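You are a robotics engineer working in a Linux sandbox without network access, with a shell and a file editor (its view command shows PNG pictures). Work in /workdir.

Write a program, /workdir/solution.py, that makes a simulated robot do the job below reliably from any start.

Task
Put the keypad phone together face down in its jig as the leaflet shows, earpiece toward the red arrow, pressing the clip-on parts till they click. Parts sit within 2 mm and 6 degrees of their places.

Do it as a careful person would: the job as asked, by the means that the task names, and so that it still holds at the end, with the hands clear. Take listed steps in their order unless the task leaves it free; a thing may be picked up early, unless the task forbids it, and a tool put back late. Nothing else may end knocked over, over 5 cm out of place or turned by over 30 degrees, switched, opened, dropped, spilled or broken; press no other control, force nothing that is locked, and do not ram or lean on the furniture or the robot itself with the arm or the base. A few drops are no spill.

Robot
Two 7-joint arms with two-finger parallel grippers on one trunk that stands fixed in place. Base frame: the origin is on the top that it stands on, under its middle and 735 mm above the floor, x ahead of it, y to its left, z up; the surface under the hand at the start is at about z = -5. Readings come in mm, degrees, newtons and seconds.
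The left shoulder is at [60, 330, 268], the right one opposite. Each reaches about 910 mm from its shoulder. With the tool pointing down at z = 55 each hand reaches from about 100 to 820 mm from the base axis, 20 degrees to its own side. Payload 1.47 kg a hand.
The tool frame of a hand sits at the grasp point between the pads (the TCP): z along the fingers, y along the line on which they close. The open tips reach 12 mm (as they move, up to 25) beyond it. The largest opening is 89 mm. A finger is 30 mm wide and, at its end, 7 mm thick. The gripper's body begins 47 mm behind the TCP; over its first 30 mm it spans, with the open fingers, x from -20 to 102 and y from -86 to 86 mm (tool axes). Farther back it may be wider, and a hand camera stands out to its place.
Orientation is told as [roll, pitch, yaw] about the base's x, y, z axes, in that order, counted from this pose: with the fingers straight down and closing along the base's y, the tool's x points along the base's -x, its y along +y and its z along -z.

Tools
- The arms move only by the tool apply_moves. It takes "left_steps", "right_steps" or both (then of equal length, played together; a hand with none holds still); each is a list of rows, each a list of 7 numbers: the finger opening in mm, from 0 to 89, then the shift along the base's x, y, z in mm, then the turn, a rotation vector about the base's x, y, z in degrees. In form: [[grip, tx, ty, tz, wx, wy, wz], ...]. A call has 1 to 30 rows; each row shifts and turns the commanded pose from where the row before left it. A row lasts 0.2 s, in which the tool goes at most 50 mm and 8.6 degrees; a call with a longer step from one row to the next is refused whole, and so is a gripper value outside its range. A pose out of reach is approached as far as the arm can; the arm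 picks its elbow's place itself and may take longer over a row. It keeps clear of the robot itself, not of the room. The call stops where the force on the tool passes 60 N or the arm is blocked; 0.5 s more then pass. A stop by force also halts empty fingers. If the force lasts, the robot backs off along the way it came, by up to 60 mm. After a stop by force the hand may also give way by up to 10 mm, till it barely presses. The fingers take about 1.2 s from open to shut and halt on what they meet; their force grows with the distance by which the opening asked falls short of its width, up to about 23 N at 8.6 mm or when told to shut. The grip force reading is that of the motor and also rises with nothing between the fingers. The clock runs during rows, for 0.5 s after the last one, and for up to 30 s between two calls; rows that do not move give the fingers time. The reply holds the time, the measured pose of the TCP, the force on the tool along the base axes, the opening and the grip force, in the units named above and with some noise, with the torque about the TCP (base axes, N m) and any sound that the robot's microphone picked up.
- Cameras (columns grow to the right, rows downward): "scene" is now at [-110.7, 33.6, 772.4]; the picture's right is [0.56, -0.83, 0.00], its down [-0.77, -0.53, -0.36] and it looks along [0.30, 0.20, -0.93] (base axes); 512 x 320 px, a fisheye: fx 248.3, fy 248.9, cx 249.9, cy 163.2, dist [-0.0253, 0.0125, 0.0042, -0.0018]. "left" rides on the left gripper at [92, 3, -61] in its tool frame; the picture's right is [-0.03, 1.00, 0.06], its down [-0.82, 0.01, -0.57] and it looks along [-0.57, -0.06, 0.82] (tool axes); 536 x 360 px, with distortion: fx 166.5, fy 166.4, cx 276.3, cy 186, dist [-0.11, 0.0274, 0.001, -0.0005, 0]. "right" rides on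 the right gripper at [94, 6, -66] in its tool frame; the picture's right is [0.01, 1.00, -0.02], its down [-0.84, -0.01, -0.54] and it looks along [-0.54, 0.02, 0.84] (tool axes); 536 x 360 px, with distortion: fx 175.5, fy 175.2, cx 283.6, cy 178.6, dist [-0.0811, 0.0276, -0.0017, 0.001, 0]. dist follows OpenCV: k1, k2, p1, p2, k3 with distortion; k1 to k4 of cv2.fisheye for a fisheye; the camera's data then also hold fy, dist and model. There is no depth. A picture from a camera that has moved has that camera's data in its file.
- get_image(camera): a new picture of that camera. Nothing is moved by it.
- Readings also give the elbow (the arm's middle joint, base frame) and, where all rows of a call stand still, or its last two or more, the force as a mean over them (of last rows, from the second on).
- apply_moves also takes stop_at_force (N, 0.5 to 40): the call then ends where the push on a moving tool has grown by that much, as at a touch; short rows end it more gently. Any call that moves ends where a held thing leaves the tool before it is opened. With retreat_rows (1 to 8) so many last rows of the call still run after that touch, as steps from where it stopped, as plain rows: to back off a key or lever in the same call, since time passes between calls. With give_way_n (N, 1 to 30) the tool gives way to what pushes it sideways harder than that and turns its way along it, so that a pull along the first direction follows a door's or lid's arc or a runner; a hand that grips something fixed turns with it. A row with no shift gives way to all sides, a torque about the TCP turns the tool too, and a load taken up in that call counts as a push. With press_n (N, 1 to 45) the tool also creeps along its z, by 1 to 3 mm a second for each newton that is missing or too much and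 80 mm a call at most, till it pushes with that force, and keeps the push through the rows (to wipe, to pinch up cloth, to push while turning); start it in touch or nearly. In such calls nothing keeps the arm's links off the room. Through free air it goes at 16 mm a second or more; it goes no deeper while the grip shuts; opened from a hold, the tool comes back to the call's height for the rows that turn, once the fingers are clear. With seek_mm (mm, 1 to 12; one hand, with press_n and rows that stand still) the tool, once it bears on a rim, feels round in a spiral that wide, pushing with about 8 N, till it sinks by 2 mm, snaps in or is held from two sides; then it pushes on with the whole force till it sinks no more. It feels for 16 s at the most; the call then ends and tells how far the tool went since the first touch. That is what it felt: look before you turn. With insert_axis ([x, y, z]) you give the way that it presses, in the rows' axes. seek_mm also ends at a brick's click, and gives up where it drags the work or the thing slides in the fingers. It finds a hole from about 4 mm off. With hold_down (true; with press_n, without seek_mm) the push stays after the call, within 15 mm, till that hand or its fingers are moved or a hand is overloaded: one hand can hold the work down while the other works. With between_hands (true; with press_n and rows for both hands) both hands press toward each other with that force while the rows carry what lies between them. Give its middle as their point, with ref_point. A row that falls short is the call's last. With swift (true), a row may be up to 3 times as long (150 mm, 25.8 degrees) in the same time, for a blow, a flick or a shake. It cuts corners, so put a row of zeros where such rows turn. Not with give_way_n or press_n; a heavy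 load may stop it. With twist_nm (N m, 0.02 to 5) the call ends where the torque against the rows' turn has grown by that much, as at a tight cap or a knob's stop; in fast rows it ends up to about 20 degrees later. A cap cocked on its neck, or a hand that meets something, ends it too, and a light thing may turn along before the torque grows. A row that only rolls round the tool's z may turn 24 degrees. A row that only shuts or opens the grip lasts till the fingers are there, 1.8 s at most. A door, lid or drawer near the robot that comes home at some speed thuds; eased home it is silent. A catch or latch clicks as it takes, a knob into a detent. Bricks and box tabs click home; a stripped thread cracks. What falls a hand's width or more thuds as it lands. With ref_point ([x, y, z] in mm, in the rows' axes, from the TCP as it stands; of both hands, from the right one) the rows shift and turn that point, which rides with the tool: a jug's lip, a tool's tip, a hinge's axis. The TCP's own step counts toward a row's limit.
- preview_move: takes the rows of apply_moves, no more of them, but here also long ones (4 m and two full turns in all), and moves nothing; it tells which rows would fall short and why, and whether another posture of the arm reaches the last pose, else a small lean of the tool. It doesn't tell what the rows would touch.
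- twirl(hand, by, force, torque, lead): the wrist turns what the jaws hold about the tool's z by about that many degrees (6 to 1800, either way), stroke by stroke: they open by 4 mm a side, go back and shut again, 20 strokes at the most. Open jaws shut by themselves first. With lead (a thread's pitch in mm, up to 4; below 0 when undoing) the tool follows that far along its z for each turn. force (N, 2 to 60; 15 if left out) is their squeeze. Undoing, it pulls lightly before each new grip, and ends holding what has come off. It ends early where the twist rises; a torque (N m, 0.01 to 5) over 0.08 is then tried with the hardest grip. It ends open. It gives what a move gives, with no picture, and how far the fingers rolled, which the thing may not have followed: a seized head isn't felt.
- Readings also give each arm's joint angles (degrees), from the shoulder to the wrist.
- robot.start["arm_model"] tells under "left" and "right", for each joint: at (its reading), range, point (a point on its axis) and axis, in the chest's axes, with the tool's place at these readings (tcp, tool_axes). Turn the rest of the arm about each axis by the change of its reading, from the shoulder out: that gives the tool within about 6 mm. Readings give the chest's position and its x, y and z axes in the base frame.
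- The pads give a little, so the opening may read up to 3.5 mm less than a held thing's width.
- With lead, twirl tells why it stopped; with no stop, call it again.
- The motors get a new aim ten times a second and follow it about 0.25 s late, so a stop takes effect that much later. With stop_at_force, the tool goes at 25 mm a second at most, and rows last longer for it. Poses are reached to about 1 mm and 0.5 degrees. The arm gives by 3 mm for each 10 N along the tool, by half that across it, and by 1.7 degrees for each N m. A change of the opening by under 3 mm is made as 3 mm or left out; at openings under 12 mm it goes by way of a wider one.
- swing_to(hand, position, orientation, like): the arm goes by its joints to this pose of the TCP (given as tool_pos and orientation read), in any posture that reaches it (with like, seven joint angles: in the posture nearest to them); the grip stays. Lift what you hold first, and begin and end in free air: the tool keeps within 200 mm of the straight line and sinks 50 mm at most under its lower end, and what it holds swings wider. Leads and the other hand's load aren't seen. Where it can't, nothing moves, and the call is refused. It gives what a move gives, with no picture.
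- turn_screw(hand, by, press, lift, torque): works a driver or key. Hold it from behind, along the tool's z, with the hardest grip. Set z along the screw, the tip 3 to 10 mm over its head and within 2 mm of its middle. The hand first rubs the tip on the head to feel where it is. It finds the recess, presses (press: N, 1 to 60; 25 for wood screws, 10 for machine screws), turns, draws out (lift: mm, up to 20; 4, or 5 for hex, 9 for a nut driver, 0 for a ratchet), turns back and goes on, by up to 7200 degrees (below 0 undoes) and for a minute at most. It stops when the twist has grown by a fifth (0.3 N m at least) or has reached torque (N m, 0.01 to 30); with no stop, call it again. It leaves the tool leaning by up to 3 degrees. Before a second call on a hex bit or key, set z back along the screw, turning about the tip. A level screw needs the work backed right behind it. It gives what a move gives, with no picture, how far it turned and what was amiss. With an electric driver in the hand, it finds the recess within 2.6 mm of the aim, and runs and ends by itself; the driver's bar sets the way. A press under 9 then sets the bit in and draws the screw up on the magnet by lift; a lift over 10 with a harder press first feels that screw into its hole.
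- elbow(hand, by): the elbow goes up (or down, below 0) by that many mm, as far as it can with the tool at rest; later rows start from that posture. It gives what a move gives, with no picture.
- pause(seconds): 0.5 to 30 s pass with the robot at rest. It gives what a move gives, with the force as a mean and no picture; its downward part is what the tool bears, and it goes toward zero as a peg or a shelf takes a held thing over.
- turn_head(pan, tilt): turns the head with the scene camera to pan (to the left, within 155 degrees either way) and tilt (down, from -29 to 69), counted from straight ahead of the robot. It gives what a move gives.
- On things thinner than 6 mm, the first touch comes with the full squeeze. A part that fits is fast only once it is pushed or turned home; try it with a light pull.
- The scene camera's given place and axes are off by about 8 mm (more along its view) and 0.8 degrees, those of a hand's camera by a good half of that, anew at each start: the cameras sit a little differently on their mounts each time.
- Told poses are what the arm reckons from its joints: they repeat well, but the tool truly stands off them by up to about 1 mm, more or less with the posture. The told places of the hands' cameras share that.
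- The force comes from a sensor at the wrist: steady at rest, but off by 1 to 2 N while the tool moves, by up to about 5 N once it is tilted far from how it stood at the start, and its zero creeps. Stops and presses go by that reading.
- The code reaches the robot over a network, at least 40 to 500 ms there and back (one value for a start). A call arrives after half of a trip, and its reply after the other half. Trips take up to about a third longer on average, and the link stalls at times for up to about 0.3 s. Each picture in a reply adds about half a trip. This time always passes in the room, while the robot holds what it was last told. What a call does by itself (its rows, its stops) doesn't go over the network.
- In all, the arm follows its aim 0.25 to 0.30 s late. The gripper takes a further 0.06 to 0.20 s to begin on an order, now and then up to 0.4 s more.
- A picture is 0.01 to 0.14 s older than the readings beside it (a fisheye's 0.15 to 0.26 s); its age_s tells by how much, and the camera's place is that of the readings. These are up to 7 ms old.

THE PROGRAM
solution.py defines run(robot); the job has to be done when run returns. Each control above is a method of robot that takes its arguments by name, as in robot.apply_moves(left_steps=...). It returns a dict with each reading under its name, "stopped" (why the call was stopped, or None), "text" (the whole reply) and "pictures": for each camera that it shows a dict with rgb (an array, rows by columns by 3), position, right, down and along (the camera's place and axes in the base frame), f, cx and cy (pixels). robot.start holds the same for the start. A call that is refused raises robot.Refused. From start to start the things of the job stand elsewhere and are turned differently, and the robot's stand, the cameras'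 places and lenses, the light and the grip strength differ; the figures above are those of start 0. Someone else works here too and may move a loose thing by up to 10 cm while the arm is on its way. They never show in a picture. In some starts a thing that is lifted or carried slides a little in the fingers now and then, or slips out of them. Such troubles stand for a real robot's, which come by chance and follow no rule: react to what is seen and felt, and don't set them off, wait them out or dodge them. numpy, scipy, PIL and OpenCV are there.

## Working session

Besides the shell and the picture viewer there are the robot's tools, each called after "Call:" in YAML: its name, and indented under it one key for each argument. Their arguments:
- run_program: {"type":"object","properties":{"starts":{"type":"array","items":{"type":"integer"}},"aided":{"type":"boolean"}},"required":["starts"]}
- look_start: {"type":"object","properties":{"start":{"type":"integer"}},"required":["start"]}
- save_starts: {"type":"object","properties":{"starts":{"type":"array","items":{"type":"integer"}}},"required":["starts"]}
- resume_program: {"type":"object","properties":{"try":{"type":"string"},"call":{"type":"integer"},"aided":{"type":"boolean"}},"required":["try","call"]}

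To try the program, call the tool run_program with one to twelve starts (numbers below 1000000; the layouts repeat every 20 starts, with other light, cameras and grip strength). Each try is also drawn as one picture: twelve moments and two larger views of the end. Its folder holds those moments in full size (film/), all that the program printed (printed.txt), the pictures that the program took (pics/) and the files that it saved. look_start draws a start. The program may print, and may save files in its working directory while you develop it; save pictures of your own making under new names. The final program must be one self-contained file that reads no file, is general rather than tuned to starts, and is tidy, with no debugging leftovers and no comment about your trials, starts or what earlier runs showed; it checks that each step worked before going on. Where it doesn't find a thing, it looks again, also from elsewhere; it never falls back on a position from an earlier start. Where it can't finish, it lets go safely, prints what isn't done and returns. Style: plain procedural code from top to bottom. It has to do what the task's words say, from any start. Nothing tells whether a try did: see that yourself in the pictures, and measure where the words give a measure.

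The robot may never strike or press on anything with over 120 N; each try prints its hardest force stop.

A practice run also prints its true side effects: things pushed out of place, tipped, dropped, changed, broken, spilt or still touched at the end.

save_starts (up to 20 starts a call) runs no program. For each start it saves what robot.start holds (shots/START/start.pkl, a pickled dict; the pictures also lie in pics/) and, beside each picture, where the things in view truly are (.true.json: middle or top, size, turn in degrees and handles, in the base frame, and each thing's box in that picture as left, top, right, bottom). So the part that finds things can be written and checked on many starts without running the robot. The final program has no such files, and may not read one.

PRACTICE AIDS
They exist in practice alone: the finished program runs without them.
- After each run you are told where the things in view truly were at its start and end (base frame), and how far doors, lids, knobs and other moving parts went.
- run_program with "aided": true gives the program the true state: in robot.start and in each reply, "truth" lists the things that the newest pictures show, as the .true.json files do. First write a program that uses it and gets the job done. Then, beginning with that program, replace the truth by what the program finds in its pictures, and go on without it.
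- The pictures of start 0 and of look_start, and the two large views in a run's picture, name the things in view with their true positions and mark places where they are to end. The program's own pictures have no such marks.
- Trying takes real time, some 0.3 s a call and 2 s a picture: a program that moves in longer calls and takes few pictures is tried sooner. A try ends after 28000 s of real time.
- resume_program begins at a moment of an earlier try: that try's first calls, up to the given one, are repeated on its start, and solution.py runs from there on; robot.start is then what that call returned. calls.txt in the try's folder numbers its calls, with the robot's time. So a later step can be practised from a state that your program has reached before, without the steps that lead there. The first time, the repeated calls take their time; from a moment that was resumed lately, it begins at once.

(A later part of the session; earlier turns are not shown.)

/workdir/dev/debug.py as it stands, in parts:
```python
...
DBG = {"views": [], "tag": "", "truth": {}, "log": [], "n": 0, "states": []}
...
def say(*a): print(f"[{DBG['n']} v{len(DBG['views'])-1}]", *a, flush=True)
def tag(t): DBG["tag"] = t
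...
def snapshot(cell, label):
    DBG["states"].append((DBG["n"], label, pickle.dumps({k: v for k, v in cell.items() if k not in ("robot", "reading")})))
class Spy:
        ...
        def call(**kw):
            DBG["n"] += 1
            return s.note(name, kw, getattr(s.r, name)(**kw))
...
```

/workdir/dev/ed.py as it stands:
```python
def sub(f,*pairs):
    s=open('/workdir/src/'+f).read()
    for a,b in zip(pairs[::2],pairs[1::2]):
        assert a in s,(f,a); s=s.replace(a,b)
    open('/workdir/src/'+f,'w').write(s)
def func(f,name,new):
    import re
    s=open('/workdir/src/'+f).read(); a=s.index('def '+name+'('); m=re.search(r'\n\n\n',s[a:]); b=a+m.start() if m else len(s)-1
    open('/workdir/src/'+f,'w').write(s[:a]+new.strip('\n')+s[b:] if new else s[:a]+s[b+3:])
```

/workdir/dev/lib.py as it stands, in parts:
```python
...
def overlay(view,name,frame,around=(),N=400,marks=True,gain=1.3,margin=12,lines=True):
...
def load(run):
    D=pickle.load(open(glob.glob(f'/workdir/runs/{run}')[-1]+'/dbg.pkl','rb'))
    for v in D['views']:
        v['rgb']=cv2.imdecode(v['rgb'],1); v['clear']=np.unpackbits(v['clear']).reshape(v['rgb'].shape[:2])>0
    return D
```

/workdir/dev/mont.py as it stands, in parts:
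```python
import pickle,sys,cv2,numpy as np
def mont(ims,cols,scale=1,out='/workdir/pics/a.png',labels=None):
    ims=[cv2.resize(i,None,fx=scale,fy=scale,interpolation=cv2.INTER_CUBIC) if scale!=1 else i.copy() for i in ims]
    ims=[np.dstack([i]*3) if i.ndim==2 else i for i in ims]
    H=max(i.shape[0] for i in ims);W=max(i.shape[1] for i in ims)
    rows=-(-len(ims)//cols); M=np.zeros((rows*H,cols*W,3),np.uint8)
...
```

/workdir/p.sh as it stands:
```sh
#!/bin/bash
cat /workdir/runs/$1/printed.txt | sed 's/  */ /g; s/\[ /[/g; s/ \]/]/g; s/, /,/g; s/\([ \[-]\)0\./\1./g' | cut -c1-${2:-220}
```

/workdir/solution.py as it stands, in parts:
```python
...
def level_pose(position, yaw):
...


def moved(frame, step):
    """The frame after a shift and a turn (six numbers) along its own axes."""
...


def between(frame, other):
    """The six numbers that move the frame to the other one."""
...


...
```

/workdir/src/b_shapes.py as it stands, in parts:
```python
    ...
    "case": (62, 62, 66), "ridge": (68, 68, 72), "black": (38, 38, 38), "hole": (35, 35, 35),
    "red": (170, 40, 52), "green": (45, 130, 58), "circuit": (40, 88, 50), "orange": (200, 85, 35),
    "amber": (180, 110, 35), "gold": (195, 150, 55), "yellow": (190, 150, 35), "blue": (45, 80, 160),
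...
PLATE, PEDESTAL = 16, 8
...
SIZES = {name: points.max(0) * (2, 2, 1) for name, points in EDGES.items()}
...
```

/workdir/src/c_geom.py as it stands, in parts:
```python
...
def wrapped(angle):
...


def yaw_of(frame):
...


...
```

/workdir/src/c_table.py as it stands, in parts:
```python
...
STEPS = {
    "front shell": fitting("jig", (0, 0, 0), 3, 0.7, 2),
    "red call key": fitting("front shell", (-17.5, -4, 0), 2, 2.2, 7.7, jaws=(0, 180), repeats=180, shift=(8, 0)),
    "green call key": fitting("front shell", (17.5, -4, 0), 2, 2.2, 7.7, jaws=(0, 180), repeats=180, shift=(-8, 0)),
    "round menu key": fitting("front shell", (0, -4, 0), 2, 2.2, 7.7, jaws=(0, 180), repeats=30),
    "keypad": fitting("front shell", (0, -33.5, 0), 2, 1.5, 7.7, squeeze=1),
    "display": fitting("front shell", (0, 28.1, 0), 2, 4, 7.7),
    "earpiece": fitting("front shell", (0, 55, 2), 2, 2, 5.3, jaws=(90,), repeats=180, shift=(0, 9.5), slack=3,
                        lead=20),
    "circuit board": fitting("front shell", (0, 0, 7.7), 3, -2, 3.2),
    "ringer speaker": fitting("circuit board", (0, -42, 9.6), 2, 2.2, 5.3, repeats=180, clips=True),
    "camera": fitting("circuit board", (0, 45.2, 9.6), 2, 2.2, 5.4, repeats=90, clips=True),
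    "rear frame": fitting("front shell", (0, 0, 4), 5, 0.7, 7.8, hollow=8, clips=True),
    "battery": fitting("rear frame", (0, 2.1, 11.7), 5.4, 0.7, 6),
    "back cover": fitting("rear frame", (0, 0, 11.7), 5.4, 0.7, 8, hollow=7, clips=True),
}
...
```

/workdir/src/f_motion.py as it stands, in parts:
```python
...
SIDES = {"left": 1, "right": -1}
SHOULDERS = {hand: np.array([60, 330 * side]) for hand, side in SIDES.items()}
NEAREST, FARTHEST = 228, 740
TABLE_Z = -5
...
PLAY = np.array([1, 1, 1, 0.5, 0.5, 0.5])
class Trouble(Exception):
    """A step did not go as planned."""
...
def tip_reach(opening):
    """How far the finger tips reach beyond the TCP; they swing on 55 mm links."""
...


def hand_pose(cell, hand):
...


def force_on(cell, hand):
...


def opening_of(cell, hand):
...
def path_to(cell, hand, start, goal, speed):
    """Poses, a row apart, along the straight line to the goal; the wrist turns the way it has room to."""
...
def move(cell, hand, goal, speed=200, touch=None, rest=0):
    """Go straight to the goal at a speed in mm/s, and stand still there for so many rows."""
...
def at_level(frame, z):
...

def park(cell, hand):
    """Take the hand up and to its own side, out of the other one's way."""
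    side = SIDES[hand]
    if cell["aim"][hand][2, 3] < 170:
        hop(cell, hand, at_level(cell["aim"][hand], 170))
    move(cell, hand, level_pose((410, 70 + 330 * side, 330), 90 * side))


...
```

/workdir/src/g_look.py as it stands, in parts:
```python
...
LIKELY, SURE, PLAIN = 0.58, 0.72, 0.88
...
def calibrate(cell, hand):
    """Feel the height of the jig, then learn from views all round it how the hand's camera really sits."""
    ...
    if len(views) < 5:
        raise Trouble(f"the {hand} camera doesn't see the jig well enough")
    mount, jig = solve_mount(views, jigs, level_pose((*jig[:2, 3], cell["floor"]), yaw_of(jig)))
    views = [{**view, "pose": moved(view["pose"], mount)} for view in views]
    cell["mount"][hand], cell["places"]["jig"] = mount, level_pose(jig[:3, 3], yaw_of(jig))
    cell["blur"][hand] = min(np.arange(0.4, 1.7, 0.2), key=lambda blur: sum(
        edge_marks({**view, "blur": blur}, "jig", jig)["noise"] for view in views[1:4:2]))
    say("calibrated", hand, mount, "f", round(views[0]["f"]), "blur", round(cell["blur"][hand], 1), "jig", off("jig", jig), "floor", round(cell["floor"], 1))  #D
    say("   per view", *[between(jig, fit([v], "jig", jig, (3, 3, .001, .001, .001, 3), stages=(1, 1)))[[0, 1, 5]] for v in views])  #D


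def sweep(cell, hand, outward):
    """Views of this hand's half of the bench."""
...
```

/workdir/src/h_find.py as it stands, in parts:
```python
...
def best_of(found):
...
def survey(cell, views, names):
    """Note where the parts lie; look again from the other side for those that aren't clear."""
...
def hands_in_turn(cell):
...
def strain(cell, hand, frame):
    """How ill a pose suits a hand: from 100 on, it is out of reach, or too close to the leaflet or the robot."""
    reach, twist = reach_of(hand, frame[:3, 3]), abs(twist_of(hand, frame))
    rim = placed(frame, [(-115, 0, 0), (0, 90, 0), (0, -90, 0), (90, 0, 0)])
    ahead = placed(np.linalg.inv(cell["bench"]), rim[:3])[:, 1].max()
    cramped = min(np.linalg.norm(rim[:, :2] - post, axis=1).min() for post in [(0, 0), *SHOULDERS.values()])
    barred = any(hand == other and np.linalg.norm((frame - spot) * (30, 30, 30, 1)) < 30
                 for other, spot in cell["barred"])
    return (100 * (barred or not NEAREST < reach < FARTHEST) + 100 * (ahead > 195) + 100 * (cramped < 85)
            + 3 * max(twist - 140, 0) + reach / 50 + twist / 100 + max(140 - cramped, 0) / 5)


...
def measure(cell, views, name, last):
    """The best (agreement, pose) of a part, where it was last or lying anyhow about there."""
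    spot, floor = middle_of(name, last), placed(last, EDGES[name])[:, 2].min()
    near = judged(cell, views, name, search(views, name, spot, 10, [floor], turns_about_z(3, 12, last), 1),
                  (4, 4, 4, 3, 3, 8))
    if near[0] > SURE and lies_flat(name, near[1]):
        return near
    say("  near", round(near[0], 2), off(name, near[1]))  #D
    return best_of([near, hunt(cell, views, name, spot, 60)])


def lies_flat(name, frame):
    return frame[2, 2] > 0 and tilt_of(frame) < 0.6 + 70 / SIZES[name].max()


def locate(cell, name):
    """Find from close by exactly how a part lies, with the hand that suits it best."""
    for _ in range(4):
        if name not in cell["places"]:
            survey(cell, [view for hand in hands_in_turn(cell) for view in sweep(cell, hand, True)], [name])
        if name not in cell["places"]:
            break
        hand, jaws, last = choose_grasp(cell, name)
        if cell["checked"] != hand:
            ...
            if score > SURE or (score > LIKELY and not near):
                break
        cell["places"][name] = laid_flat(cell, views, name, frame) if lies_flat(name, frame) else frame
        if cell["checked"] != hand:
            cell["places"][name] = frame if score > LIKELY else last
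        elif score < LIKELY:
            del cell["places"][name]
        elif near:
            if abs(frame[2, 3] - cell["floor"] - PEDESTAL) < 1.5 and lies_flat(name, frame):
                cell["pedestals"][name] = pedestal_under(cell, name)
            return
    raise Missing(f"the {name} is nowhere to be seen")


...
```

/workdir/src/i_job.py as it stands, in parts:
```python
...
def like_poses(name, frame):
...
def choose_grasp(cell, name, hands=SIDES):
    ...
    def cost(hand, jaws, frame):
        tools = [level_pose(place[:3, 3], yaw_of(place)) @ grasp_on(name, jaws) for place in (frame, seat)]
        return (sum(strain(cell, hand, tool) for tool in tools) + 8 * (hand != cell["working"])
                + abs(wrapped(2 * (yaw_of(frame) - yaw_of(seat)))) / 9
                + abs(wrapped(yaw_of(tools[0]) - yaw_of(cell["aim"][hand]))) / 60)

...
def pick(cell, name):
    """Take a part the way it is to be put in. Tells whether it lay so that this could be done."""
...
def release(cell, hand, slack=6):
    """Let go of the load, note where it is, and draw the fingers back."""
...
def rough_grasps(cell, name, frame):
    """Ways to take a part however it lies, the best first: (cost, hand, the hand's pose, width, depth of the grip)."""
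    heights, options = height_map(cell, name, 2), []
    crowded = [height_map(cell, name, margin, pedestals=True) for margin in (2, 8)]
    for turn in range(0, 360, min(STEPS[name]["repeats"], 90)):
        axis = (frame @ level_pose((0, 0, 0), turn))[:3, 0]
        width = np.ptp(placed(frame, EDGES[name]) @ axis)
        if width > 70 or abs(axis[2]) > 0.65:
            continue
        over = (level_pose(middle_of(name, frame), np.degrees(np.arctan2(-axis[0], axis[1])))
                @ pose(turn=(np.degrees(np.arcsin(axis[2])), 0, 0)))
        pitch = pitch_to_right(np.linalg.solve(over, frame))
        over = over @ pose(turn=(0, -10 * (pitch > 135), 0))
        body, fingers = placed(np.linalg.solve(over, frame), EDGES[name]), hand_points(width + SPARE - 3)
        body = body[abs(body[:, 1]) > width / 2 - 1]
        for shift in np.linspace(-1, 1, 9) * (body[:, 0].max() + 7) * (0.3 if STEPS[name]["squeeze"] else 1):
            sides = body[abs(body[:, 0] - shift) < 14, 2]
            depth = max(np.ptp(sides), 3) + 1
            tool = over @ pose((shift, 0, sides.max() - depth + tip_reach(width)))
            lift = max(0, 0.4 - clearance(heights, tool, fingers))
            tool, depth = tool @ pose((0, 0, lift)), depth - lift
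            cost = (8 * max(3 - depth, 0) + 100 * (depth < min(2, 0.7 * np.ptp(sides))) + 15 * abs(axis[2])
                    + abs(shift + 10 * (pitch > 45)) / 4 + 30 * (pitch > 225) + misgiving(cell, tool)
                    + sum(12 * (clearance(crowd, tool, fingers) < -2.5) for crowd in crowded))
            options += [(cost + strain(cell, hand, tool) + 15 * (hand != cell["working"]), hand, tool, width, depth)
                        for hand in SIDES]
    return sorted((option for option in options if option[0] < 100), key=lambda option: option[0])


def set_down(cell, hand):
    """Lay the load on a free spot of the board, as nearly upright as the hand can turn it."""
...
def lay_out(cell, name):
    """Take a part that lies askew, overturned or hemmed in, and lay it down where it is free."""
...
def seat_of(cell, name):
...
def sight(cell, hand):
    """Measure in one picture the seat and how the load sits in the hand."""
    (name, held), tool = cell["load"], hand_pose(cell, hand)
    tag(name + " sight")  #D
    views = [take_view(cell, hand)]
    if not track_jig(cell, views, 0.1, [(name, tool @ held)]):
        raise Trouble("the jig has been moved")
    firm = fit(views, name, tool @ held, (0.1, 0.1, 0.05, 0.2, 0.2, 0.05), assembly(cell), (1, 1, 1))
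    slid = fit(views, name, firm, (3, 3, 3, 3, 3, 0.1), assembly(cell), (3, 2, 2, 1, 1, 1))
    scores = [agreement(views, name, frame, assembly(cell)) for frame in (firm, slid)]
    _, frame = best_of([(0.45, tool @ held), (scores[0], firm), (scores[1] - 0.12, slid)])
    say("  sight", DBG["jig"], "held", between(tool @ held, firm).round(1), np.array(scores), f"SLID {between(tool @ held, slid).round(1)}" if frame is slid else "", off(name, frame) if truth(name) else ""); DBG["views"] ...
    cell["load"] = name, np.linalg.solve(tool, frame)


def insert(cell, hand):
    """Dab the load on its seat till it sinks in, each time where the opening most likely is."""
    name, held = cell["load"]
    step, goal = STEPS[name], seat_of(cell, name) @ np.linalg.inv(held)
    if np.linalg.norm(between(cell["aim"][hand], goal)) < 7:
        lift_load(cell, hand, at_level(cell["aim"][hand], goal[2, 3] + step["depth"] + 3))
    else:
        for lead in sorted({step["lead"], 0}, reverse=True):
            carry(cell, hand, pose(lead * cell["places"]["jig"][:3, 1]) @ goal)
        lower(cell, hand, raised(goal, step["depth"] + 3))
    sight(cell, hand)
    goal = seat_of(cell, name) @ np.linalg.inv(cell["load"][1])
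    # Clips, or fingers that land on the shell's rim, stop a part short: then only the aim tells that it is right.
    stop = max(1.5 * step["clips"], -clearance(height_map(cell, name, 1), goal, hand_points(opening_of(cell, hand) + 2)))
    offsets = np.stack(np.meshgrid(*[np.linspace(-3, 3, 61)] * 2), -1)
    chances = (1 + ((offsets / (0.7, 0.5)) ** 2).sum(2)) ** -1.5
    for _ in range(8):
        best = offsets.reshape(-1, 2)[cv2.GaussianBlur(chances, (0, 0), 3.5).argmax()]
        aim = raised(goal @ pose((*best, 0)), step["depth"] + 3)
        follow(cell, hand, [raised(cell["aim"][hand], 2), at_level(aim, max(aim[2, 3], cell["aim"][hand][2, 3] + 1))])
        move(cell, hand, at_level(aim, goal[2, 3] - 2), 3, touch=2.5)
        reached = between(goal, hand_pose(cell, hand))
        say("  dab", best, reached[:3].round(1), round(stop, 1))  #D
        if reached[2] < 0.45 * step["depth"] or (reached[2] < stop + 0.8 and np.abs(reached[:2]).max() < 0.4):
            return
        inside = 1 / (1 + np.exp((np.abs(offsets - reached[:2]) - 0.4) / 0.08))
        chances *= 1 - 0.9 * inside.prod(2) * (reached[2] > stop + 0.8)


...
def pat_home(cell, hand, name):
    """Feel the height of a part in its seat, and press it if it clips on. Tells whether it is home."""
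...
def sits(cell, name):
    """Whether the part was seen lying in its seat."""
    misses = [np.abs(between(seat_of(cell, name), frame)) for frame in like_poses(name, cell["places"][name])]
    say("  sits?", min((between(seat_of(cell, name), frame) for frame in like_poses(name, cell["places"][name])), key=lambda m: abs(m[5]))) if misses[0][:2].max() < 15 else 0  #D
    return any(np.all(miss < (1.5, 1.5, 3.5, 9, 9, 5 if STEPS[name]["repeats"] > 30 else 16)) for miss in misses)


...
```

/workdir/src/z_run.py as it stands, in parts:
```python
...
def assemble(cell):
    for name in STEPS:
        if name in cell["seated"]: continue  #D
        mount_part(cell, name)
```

View /workdir/pics/a.png

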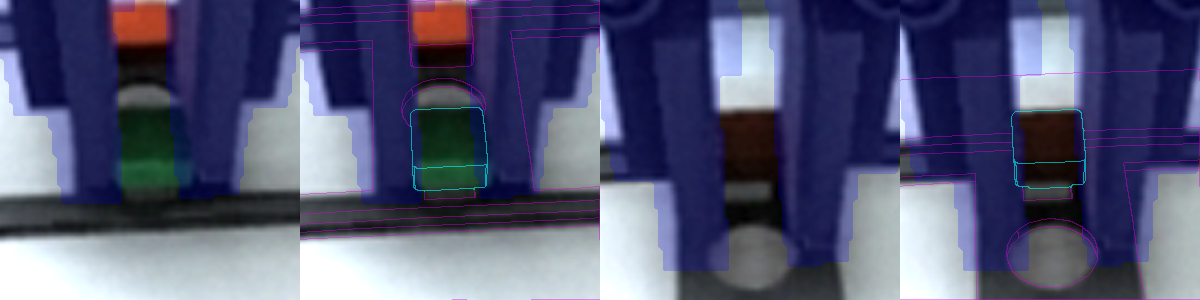

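```bash
cd /workdir && cat > /tmp/e.py <<'E'
exec(open('/workdir/dev/ed.py').read())
sub('b_shapes.py','"red": (170, 40, 52), "green": (45, 130, 58), "circuit": (40, 88, 50)','"red": (150, 48, 56), "green": (55, 115, 65), "circuit": (50, 74, 56)')
sub('c_table.py','(0, 55, 2), 2, 2, 5.3','(0, 55, 2.2), 2, 2, 5.3','(0, 0, 7.7), 3, -2, 3.2','(0, 0, 7.9), 3, -2, 3.2',
 '(0, -42, 9.6)','(0, -42, 10)','(0, 45.2, 9.6)','(0, 45.2, 10)','(0, 0, 4), 5, 0.7, 7.8','(0, 0, 4.8), 5, 0.7, 7.8',
 '(0, 2.1, 11.7), 5.4, 0.7, 6)','(0, 2.1, 12.9), 5.4, 0.7, 6, clips=True)','(0, 0, 11.7), 5.4','(0, 0, 12.7), 5.4')
func('h_find.py','lies_flat','''
def lies_flat(name, frame):
    rise = np.linalg.norm(frame[2, :2] * SIZES[name][:2])
    return frame[2, 2] > 0.99 and rise < 1.7 + SIZES[name].max() / 150
''')
sub('h_find.py','np.linalg.norm((frame - spot) * (30, 30, 30, 1)) < 30','np.linalg.norm((frame - spot)[:2] * (30, 30, 30, 1)) < 30',
 '+ 3 * max(twist - 140, 0) + reach / 50 + twist / 100 + max(140 - cramped, 0) / 5)','+ 3 * max(twist - 140, 0) + twist / 100 + max(reach - 560, 0) / 8 + reach / 50\n            + max(140 - cramped, 0) / 5)')
sub('i_job.py','_, frame = best_of([(0.45, tool @ held), (scores[0], firm), (scores[1] - 0.12, slid)])',
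 'frame = slid if scores[1] > max(scores[0], LIKELY) + 0.12 else firm if scores[0] > 0.45 else tool @ held')
func('f_motion.py','follow','''
def play(cell, hand, poses, **options):
    """Send the steps from pose to pose as the rows of one call."""
    rows = [np.r_[cell["grip"][hand], b[:3, 3] - a[:3, 3],
                  Rotation.from_matrix(b[:3, :3] @ a[:3, :3].T).as_rotvec(degrees=True)].tolist()
            for a, b in zip(poses, poses[1:])]
    reply = cell["reading"] = cell["robot"].apply_moves(**{f"{hand}_steps": rows}, **options)
    cell["clicks"] += "snap" in reply["text"] or "click" in reply["text"]
    cell["aim"][hand] = hand_pose(cell, hand)
    return reply


def follow(cell, hand, path, touch=None):
    """Go through the poses. With a touch force (N), stop at a touch and tell whether there was one."""
    for first in range(0, len(path), 30):
        poses = [cell["aim"][hand], *path[first:first + 30]]
        reply = play(cell, hand, poses, **({"stop_at_force": touch} if touch else {}))
        aim, reached = poses[-1], hand_pose(cell, hand)
        touched = bool(reply["stopped"]) and "as much as was asked" in reply["text"]
        if touched:
            line = aim[:3, 3] - poses[0][:3, 3]
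            share = np.clip((reached[:3, 3] - poses[0][:3, 3]) @ line / (line @ line + 1e-9), 0, 1)
            aim = moved(poses[0], share * between(poses[0], aim))
        elif reply["stopped"]:
            raise Trouble(reply["stopped"])
        elif "out of reach" in reply["text"] and np.linalg.norm(between(aim, reached)) > 3:
            cell["barred"].append((hand, path[-1]))
            play(cell, hand, [reached, *path_to(cell, hand, reached, poses[0], 70)[:5]])
            raise Trouble(f"the {hand} hand fell short of its aim")
        # The arm misses its aim within its play; gentle descents learn by how much, other moves only what is beyond.
        miss = between(aim, reached) * (np.linalg.norm(force_on(cell, hand)) < 5)
        cell["aim"][hand] = moved(aim, miss - np.clip(miss, -PLAY, PLAY) * (0.6 if touch else 1))
        if touched:
            return True
    return False
''')
func('f_motion.py','hop','''
def tuck_elbow(cell, hand):
    """Raise an elbow that has strayed outward, so that it keeps off the walls."""
    if SIDES[hand] * cell["reading"][f"{hand}_elbow"][1] > WIDEST_ELBOW:
        last = hand_pose(cell, hand), cell["reading"][f"{hand}_elbow"]  #D
        cell["reading"] = cell["robot"].elbow(hand=hand, by=150)
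        say("elbow", hand, last[1], cell["reading"][f"{hand}_elbow"], between(last[0], hand_pose(cell, hand))[:3].round(1))  #D


def hop(cell, hand, goal):
    """Take the empty hand to the goal over the top of everything on the bench."""
    start = cell["aim"][hand]
    safe = cell["floor"] + 48 + tip_reach(min(opening_of(cell, hand), cell["grip"][hand]))
    if start[2, 3] < safe - 3:
        move(cell, hand, at_level(start, safe), 60)
    tuck_elbow(cell, hand)
    move(cell, hand, at_level(goal, max(safe, goal[2, 3])), rest=2)
    if goal[2, 3] < safe:
        move(cell, hand, goal, 40, rest=1)
''')
func('f_motion.py','park','''
def park(cell, hand):
    """Take the hand up and to its own side, out of the other one's way."""
    if cell["aim"][hand][2, 3] < 170:
        hop(cell, hand, at_level(cell["aim"][hand], 170))
    hop(cell, hand, level_pose((420, 20 + 460 * SIDES[hand], 370), 160 * SIDES[hand]))
''')
sub('f_motion.py','NEAREST, FARTHEST = 228, 740','NEAREST, FARTHEST, WIDEST_ELBOW = 228, 740, 430')
func('i_job.py','mount_part','''
def uncover(cell, name):
    """Move a large part that isn't on its pedestal, since a missing one may lie under it."""
    large = [other for other in STEPS if other != name and other not in cell["seated"] and SIZES[other][1] > 100]
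    for other in large:
        locate(cell, other)
        if not on_pedestal(cell, other):
            return lay_out(cell, other)


def work_on(cell, name):
    """Look at a part and take the next step toward its seat. Tells whether it has been found home."""
    try:
        locate(cell, name)
    except Missing:
        uncover(cell, name)
        raise
    hand = cell["working"]
    if sits(cell, name) and pat_home(cell, hand, name):
        frame = min(like_poses(name, cell["places"][name]), key=lambda like: abs(between(seat_of(cell, name), like)[5]))
        cell["seated"][name] = at_level(np.linalg.solve(cell["places"]["jig"], frame), STEPS[name]["seat"][2, 3])
    elif pick(cell, name):
        cell["clicks"] = 0
        insert(cell, hand)
        release(cell, hand, STEPS[name]["slack"])
    else:
        lay_out(cell, name)
    return name in cell["seated"]


def persist(cell, label, attempts, action, *arguments):
    """Repeat an action, freeing the hand after each trouble, till it tells that it has worked."""
    for attempt in range(attempts):
        try:
            snapshot(cell, label); tag(label); say("==", label) if attempt == 0 else 0  #D
            free_hand(cell)
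            if action(cell, *arguments):
                return
        except (Trouble, cell["robot"].Refused) as trouble:
            print(f"{label}: {trouble}")
            cell["checked"] = None
    raise Trouble(f"{label}: no success in {attempts} attempts")
''')
func('i_job.py','recover','''
def free_hand(cell):
    """Lay down what the working hand still holds, or open it where it has lost its load."""
    hand = cell["working"]
    if cell["load"] and opening_of(cell, hand) > cell["grip"][hand] + 0.5:
        set_down(cell, hand)
    elif cell["load"]:
        release(cell, hand)
''')
sub('h_find.py','''            if abs(frame[2, 3] - cell["floor"] - PEDESTAL) < 1.5 and lies_flat(name, frame):
''','''            if on_pedestal(cell, name):
''','''def locate(cell, name):''','''def on_pedestal(cell, name):
    frame = cell["places"][name]
    return lies_flat(name, frame) and abs(frame[2, 3] - cell["floor"] - PEDESTAL) < 2


def locate(cell, name):''')
sub('g_look.py','''for v in views])  #D
''','''for v in views])  #D
    return True
''')
open('/workdir/src/z_run.py','w').write('''

# ---------------------------------------------------------------- the job

def look_round(cell):
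    """Calibrate the cameras of both hands and note where the parts lie."""
    views = []
    for hand in ("right", "left"):
        if hand not in cell["mount"]:
            calibrate(cell, hand)
        cell.setdefault("bench", cell["places"]["jig"])
        views += sweep(cell, hand, True)
    survey(cell, views, STEPS)
    return True


def withdraw(cell):
    """Take both hands clear of the bench."""
    for hand in hands_in_turn(cell):
        park(cell, hand)
    return True


def run(robot):
    cell = {"robot": robot, "reading": robot.start, "grip": dict.fromkeys(SIDES, 89), "working": None, "load": None,
            "mount": {}, "blur": dict.fromkeys(SIDES, 0.9), "floor": TABLE_Z + 8, "floors": {}, "checked": None,
            "places": {}, "pedestals": {}, "seated": {"jig": np.eye(4)}, "clicks": 0,
            "spots": [], "barred": [], "bumps": []}
    cell["aim"] = {hand: hand_pose(cell, hand) for hand in SIDES}
    resumed = resume(cell)  #D
    try:
        if not resumed:  #D
            persist(cell, "parking", 3, withdraw)  #D
            persist(cell, "looking round", 4, look_round)  #D
        #F persist(cell, "parking", 3, withdraw)
        #F persist(cell, "looking round", 4, look_round)
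        for name in STEPS:
            if name in cell["seated"]: continue  #D
            cell["clicks"] = 0
            persist(cell, name, 16, work_on, name)
            if name == DBG.get("last"): break  #D
        print("The phone is put together.")
    except Trouble as trouble:
        print(f"Giving up ({trouble}). Not put in:", ", ".join(name for name in STEPS if name not in cell["seated"]))
    try:
        persist(cell, "parking", 3, withdraw)
    except Trouble:
        print("The hands could not be taken clear.")
''')
sub('g_look.py','''for v in views])  #D
    return True
''','''for v in views])  #D
''')
E
python3 /tmp/e.py && cat > build.sh <<'E'
#!/bin/bash
# build.sh dev | final
cd /workdir
if [ "$1" = final ]; then cat src/*.py | grep -v '#D$' | sed 's/#F //' > solution.py; else cat src/*.py dev/debug.py $2 > solution.py; fi
python3 -m py_compile solution.py && wc -l solution.py; rm -rf __pycache__
E
echo 'exec("")' > /tmp/x.py
cat > /tmp/x.py <<'E'
_resume = resume
def resume(cell):
    r = _resume(cell)
    for n in cell["seated"]:
        if n in STEPS: cell["seated"][n] = at_level(cell["seated"][n], STEPS[n]["seat"][2, 3])
    return r
E
python3 dev/res.py 024_start41 472 /tmp/x.py
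```

```text
1580 solution.py
024_start41 call 472
```

Call:
resume_program:
  try: "024_start41"
  call: 472
  aided: true

```text
start 41: the program ran to its end; ended at 841 s after 77 calls; force stops 0; side effects: none; picture: runs/025_start41/film.png
truly, at the start (base frame, mm): front shell middle [281.0, 60.0, 16.0], turned 97.0 degrees; display middle [220.0, 140.0, 14.0], turned -81.0 degrees; keypad middle [297.0, 161.0, 14.0], turned -80.0 degrees; round menu key middle [216.0, 225.0, 14.0], turned -85.0 degrees; green call key middle [270.0, 230.0, 14.0], turned -85.0 degrees; red call key middle [325.0, 235.0, 14.0], turned -85.0 degrees; earpiece middle [359.0, 169.0, 13.0], turned 76.0 degrees; green circuit board middle [290.0, -151.0, 13.0], turned -95.0 degrees; camera middle [411.0, -135.0, 14.0], turned 96.0 degrees; ringer speaker middle [426.0, -201.0, 13.0], turned -80.0 degrees; rear frame middle [287.0, -246.0, 17.0], turned 91.0 degrees; small battery middle [437.0, -296.0, 14.0], turned -149.0 degrees; orange back cover middle [292.0, -329.0, 15.0], turned 91.0 degrees; keypad phone leaflet middle [587.0, 9.0, 122.0], turned -84.0 degrees; phone jig middle [321.0, -41.0, 12.0], turned -85.0 degrees; keypad phone parts board middle [326.0, -41.0, 6.0], turned -85.0 degrees
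truly, at the end (base frame, mm): front shell middle [322.0, -42.0, 24.0], turned -85.0 degrees; display middle [349.0, -39.0, 23.0], turned -85.0 degrees; keypad middle [288.0, -45.0, 23.0], turned -85.0 degrees; round menu key middle [318.0, -42.0, 23.0], turned -71.0 degrees; green call key middle [320.0, -59.0, 23.0], turned -84.0 degrees; red call key middle [316.0, -24.0, 23.0], turned -85.0 degrees; earpiece middle [376.0, -36.0, 24.0], turned -85.0 degrees; green circuit board middle [322.0, -41.0, 28.0], turned -85.0 degrees; camera middle [367.0, -37.0, 32.0], turned -84.0 degrees; ringer speaker middle [280.0, -45.0, 31.0], turned 94.0 degrees; rear frame middle [322.0, -42.0, 30.0], turned -85.0 degrees; small battery middle [324.0, -41.0, 35.0], turned -85.0 degrees; orange back cover middle [322.0, -42.0, 36.0], turned -85.0 degrees
                                                                                                                                                                                                                                                                                                                                                                                                                                                                                                                                                                                                                                                                                                                                                                                                                                                                                                                                                                                                                                                                                                                                                                                                                                                                                                                                                                                                                                                                                                                                                                                                   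                                                                                                                                                                                                                                                                                                                                                                                                                                                                                                                                                                                                                                                                                                                                                                                                                                                                                                                                                                         real 236 cpu 6 views 10
```

```bash
cd /workdir && ./p.sh 025_start41 170
```

```text
[472 v-1] == battery
[479 v1] locate battery right .97 [1.4 . .5 .3 .3 .] foot 8.3 
[485 v1] grip right 38.0 [-.1 -.1 .] .0
[489 v2] sight jig .89 [-.4 .4 .] held [. .1 .1 .2 -.2 .] [.78 .78] [1.3 .7 . . .1 .]
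[491 v2] dab [. .] [.5 -.4 1.7] 1.5
[497 v4] locate battery right .75 [.7 .8 .5 .4 .2 .] foot 30.26 jig .82 [.3 -.1 -.1]
[497 v4] sits? [.1 .43 1.36 -. . .04]
[500 v4] pat [-.5 .3 1.8]
[507 v4] SOUND heard: snap
[507 v4] press 7 [-4.3 -3.8 22.5]
[509 v4] pat [.4 .1 .5]
[510 v4] == back cover
[517 v6] locate back cover right .77 [.5 -.3 .4 . .2 .] foot 8.12 
[523 v6] grip right 55.9 [.1 .3 -.] .0
[527 v7] sight jig .79 [-.3 .2 .] held [.1 .6 .2 -.4 .2 .] [.82 .83] [1.1 1.1 -.1 .4 .4 .]
[529 v7] dab [. .] [-.3 . 1.4] 1.5
[535 v9] locate back cover right .93 [.4 .9 .5 .4 .2 .] foot 30.25 jig .79 [.3 -.2 -.]
[535 v9] sits? [-.22 .02 1.56 -. . -.05]
[538 v9] pat [. .4 1.9]
[543 v9] SOUND heard: snap
[543 v9] press 5 [-2.4 -2.2 13.8]
[545 v9] pat [-.7 .1 .8]
The phone is put together.
[546 v9] == parking
 real 236 cpu 6 views 10
```

View /workdir/runs/025_start41/film.png

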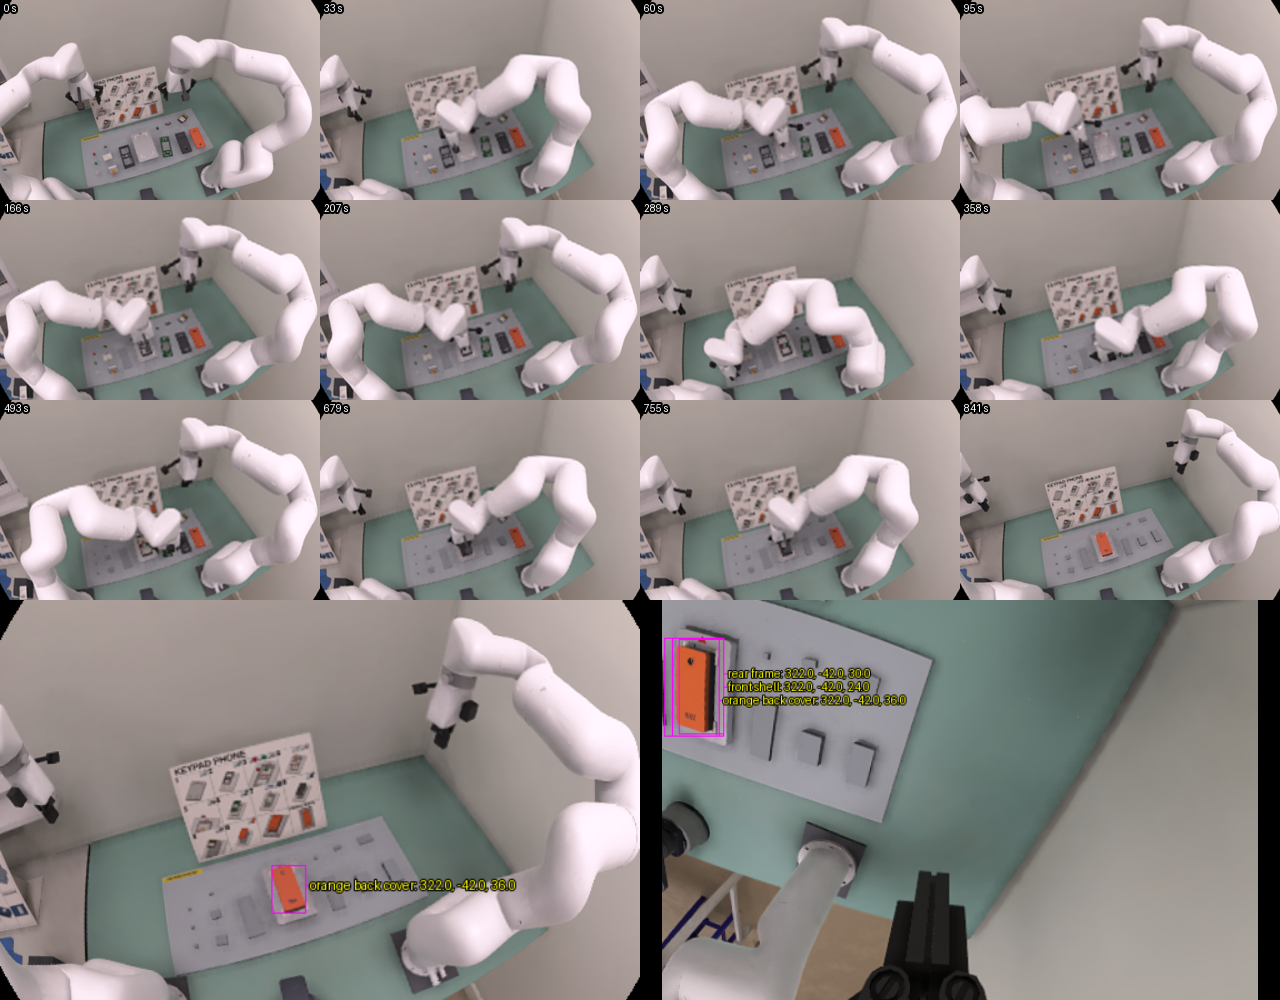

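```bash
cd /workdir && python3 - <<'E'
import json,glob,numpy as np
R={}
for s in range(54):
    T={}
    for f in glob.glob(f'/workdir/shots/{s}/pics/*.true.json'):
        j=json.load(open(f))
        for t in (j if isinstance(j,list) else j.get('things',[])): T[t['name']]=t
    if 'phone jig' not in T: continue
    for n,t in T.items(): R.setdefault(n,{}).setdefault(s%20,set()).add(int((t['yaw']-T['phone jig']['yaw']+180)%360-180))
for n in ('round menu key','red call key','green call key','earpiece','camera','ringer speaker'): print(n,[list(v) if len(v)>1 else list(v)[0] for k,v in sorted(R[n].items())])
E
```

```text
round menu key [0, 0, 0, 0, 0, 0, 0, 0, 0, 0, 0, 0, 0, 0, 0, 0, 0, 0, 0, 0]
red call key [0, 0, 0, 0, 0, 0, 0, 0, 0, 0, 0, 0, 0, 0, 0, 0, 0, 0, 0, 0]
green call key [0, 0, 0, 0, 0, 0, 0, 0, 0, 0, 0, 0, 0, 0, 0, 0, 0, 0, 0, 0]
earpiece [0, 161, -162, -24, -170, -174, -12, -169, 0, -37, -12, 165, -16, 0, -169, 15, 179, -170, 165, -177]
camera [162, -179, -169, 0, -162, 0, 0, 179, 28, 0, -179, -25, -21, -166, 10, 0, -159, -176, 0, -12]
ringer speaker [165, 5, 8, -145, -26, 39, 11, -10, 29, 162, 25, 5, 153, 37, 8, -157, 6, 177, 151, 170]
```

```bash
cd /workdir && cat > /tmp/t7.py <<'E'
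exec(open('/workdir/dev/lib.py').read())
ims=[]
for r in ('024_start40','024_start41','024_start42'):
    D=load(r); T=D['truth']
    print(r,{n:int(wrapped(T[n]['yaw']-T['phone jig']['yaw'])) for n in ('round menu key','red call key','green call key','earpiece','camera','ringer speaker')})
    for name in ('earpiece','camera','ringer speaker','round menu key','red call key','green call key'):
        i=[i for i,v in enumerate(D['views']) if v.get('scene') and v['scene'][-1][0]==name][0]
        S=D['views'][i]['scene']; ims.append(overlay(D['views'][i-1],*S[-1],N=220,lines=0,marks=False,margin=8,gain=1.6))
mont(ims,6)
E
python3 /tmp/t7.py
```

```text
024_start40 {'round menu key': 8, 'red call key': 0, 'green call key': 0, 'earpiece': -180, 'camera': -179, 'ringer speaker': -180}
024_start41 {'round menu key': 14, 'red call key': 0, 'green call key': 1, 'earpiece': 0, 'camera': 0, 'ringer speaker': 179}
024_start42 {'round menu key': 59, 'red call key': 0, 'green call key': 0, 'earpiece': 0, 'camera': -180, 'ringer speaker': -180}
```

View /workdir/pics/a.png

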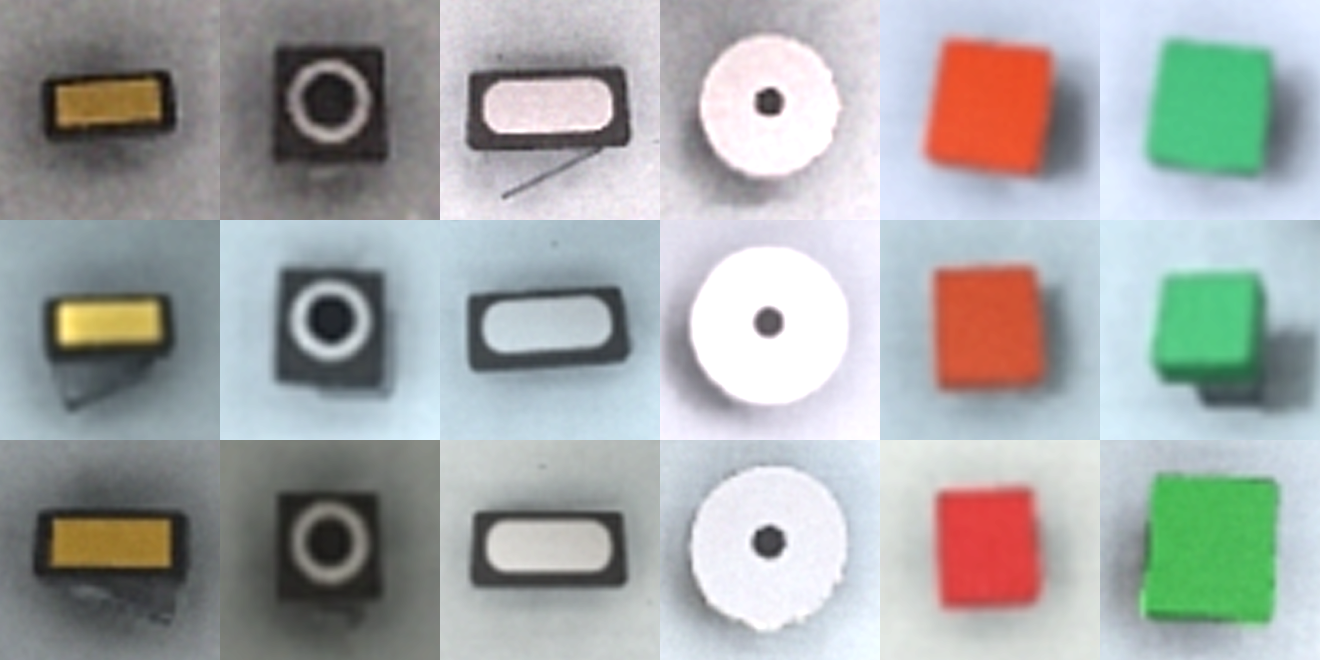

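```bash
cd /workdir && cat > /tmp/e.py <<'E'
exec(open('/workdir/dev/ed.py').read())
sub('c_table.py','repeats=30)','repeats=3)')
sub('i_job.py','''+ abs(wrapped(2 * (yaw_of(frame) - yaw_of(seat)))) / 9
''','''+ abs(wrapped(2 * turn)) / 9 + abs(wrapped(turn)) / 30
''','''        return (sum(strain(cell, hand, tool) for tool in tools)''','''        turn = yaw_of(seat) - yaw_of(frame)
        return (sum(strain(cell, hand, tool) for tool in tools)''',
'range(0, 360, min(STEPS[name]["repeats"], 90))','range(0, 360, np.clip(STEPS[name]["repeats"], 30, 90))',
'''    return any(np.all(miss < (1.5, 1.5, 3.5, 9, 9, 5 if STEPS[name]["repeats"] > 30 else 16)) for miss in misses)''',
'''    return any(np.all(miss < np.multiply((1.5, 1.5, 3.5, 9, 9, 5), 3 if cell["clicks"] else 1)) for miss in misses)''',
'''        if reached[2] < 0.45 * step["depth"] or (reached[2] < stop + 0.8 and np.abs(reached[:2]).max() < 0.4):
''','''        centred = reached[2] < stop + 0.8 and np.abs(reached[:2]).max() < 0.4
        if cell["clicks"] or centred or reached[2] < 0.45 * step["depth"]:
''')
E
python3 /tmp/e.py && ./build.sh dev
```

```text
1575 solution.py
```

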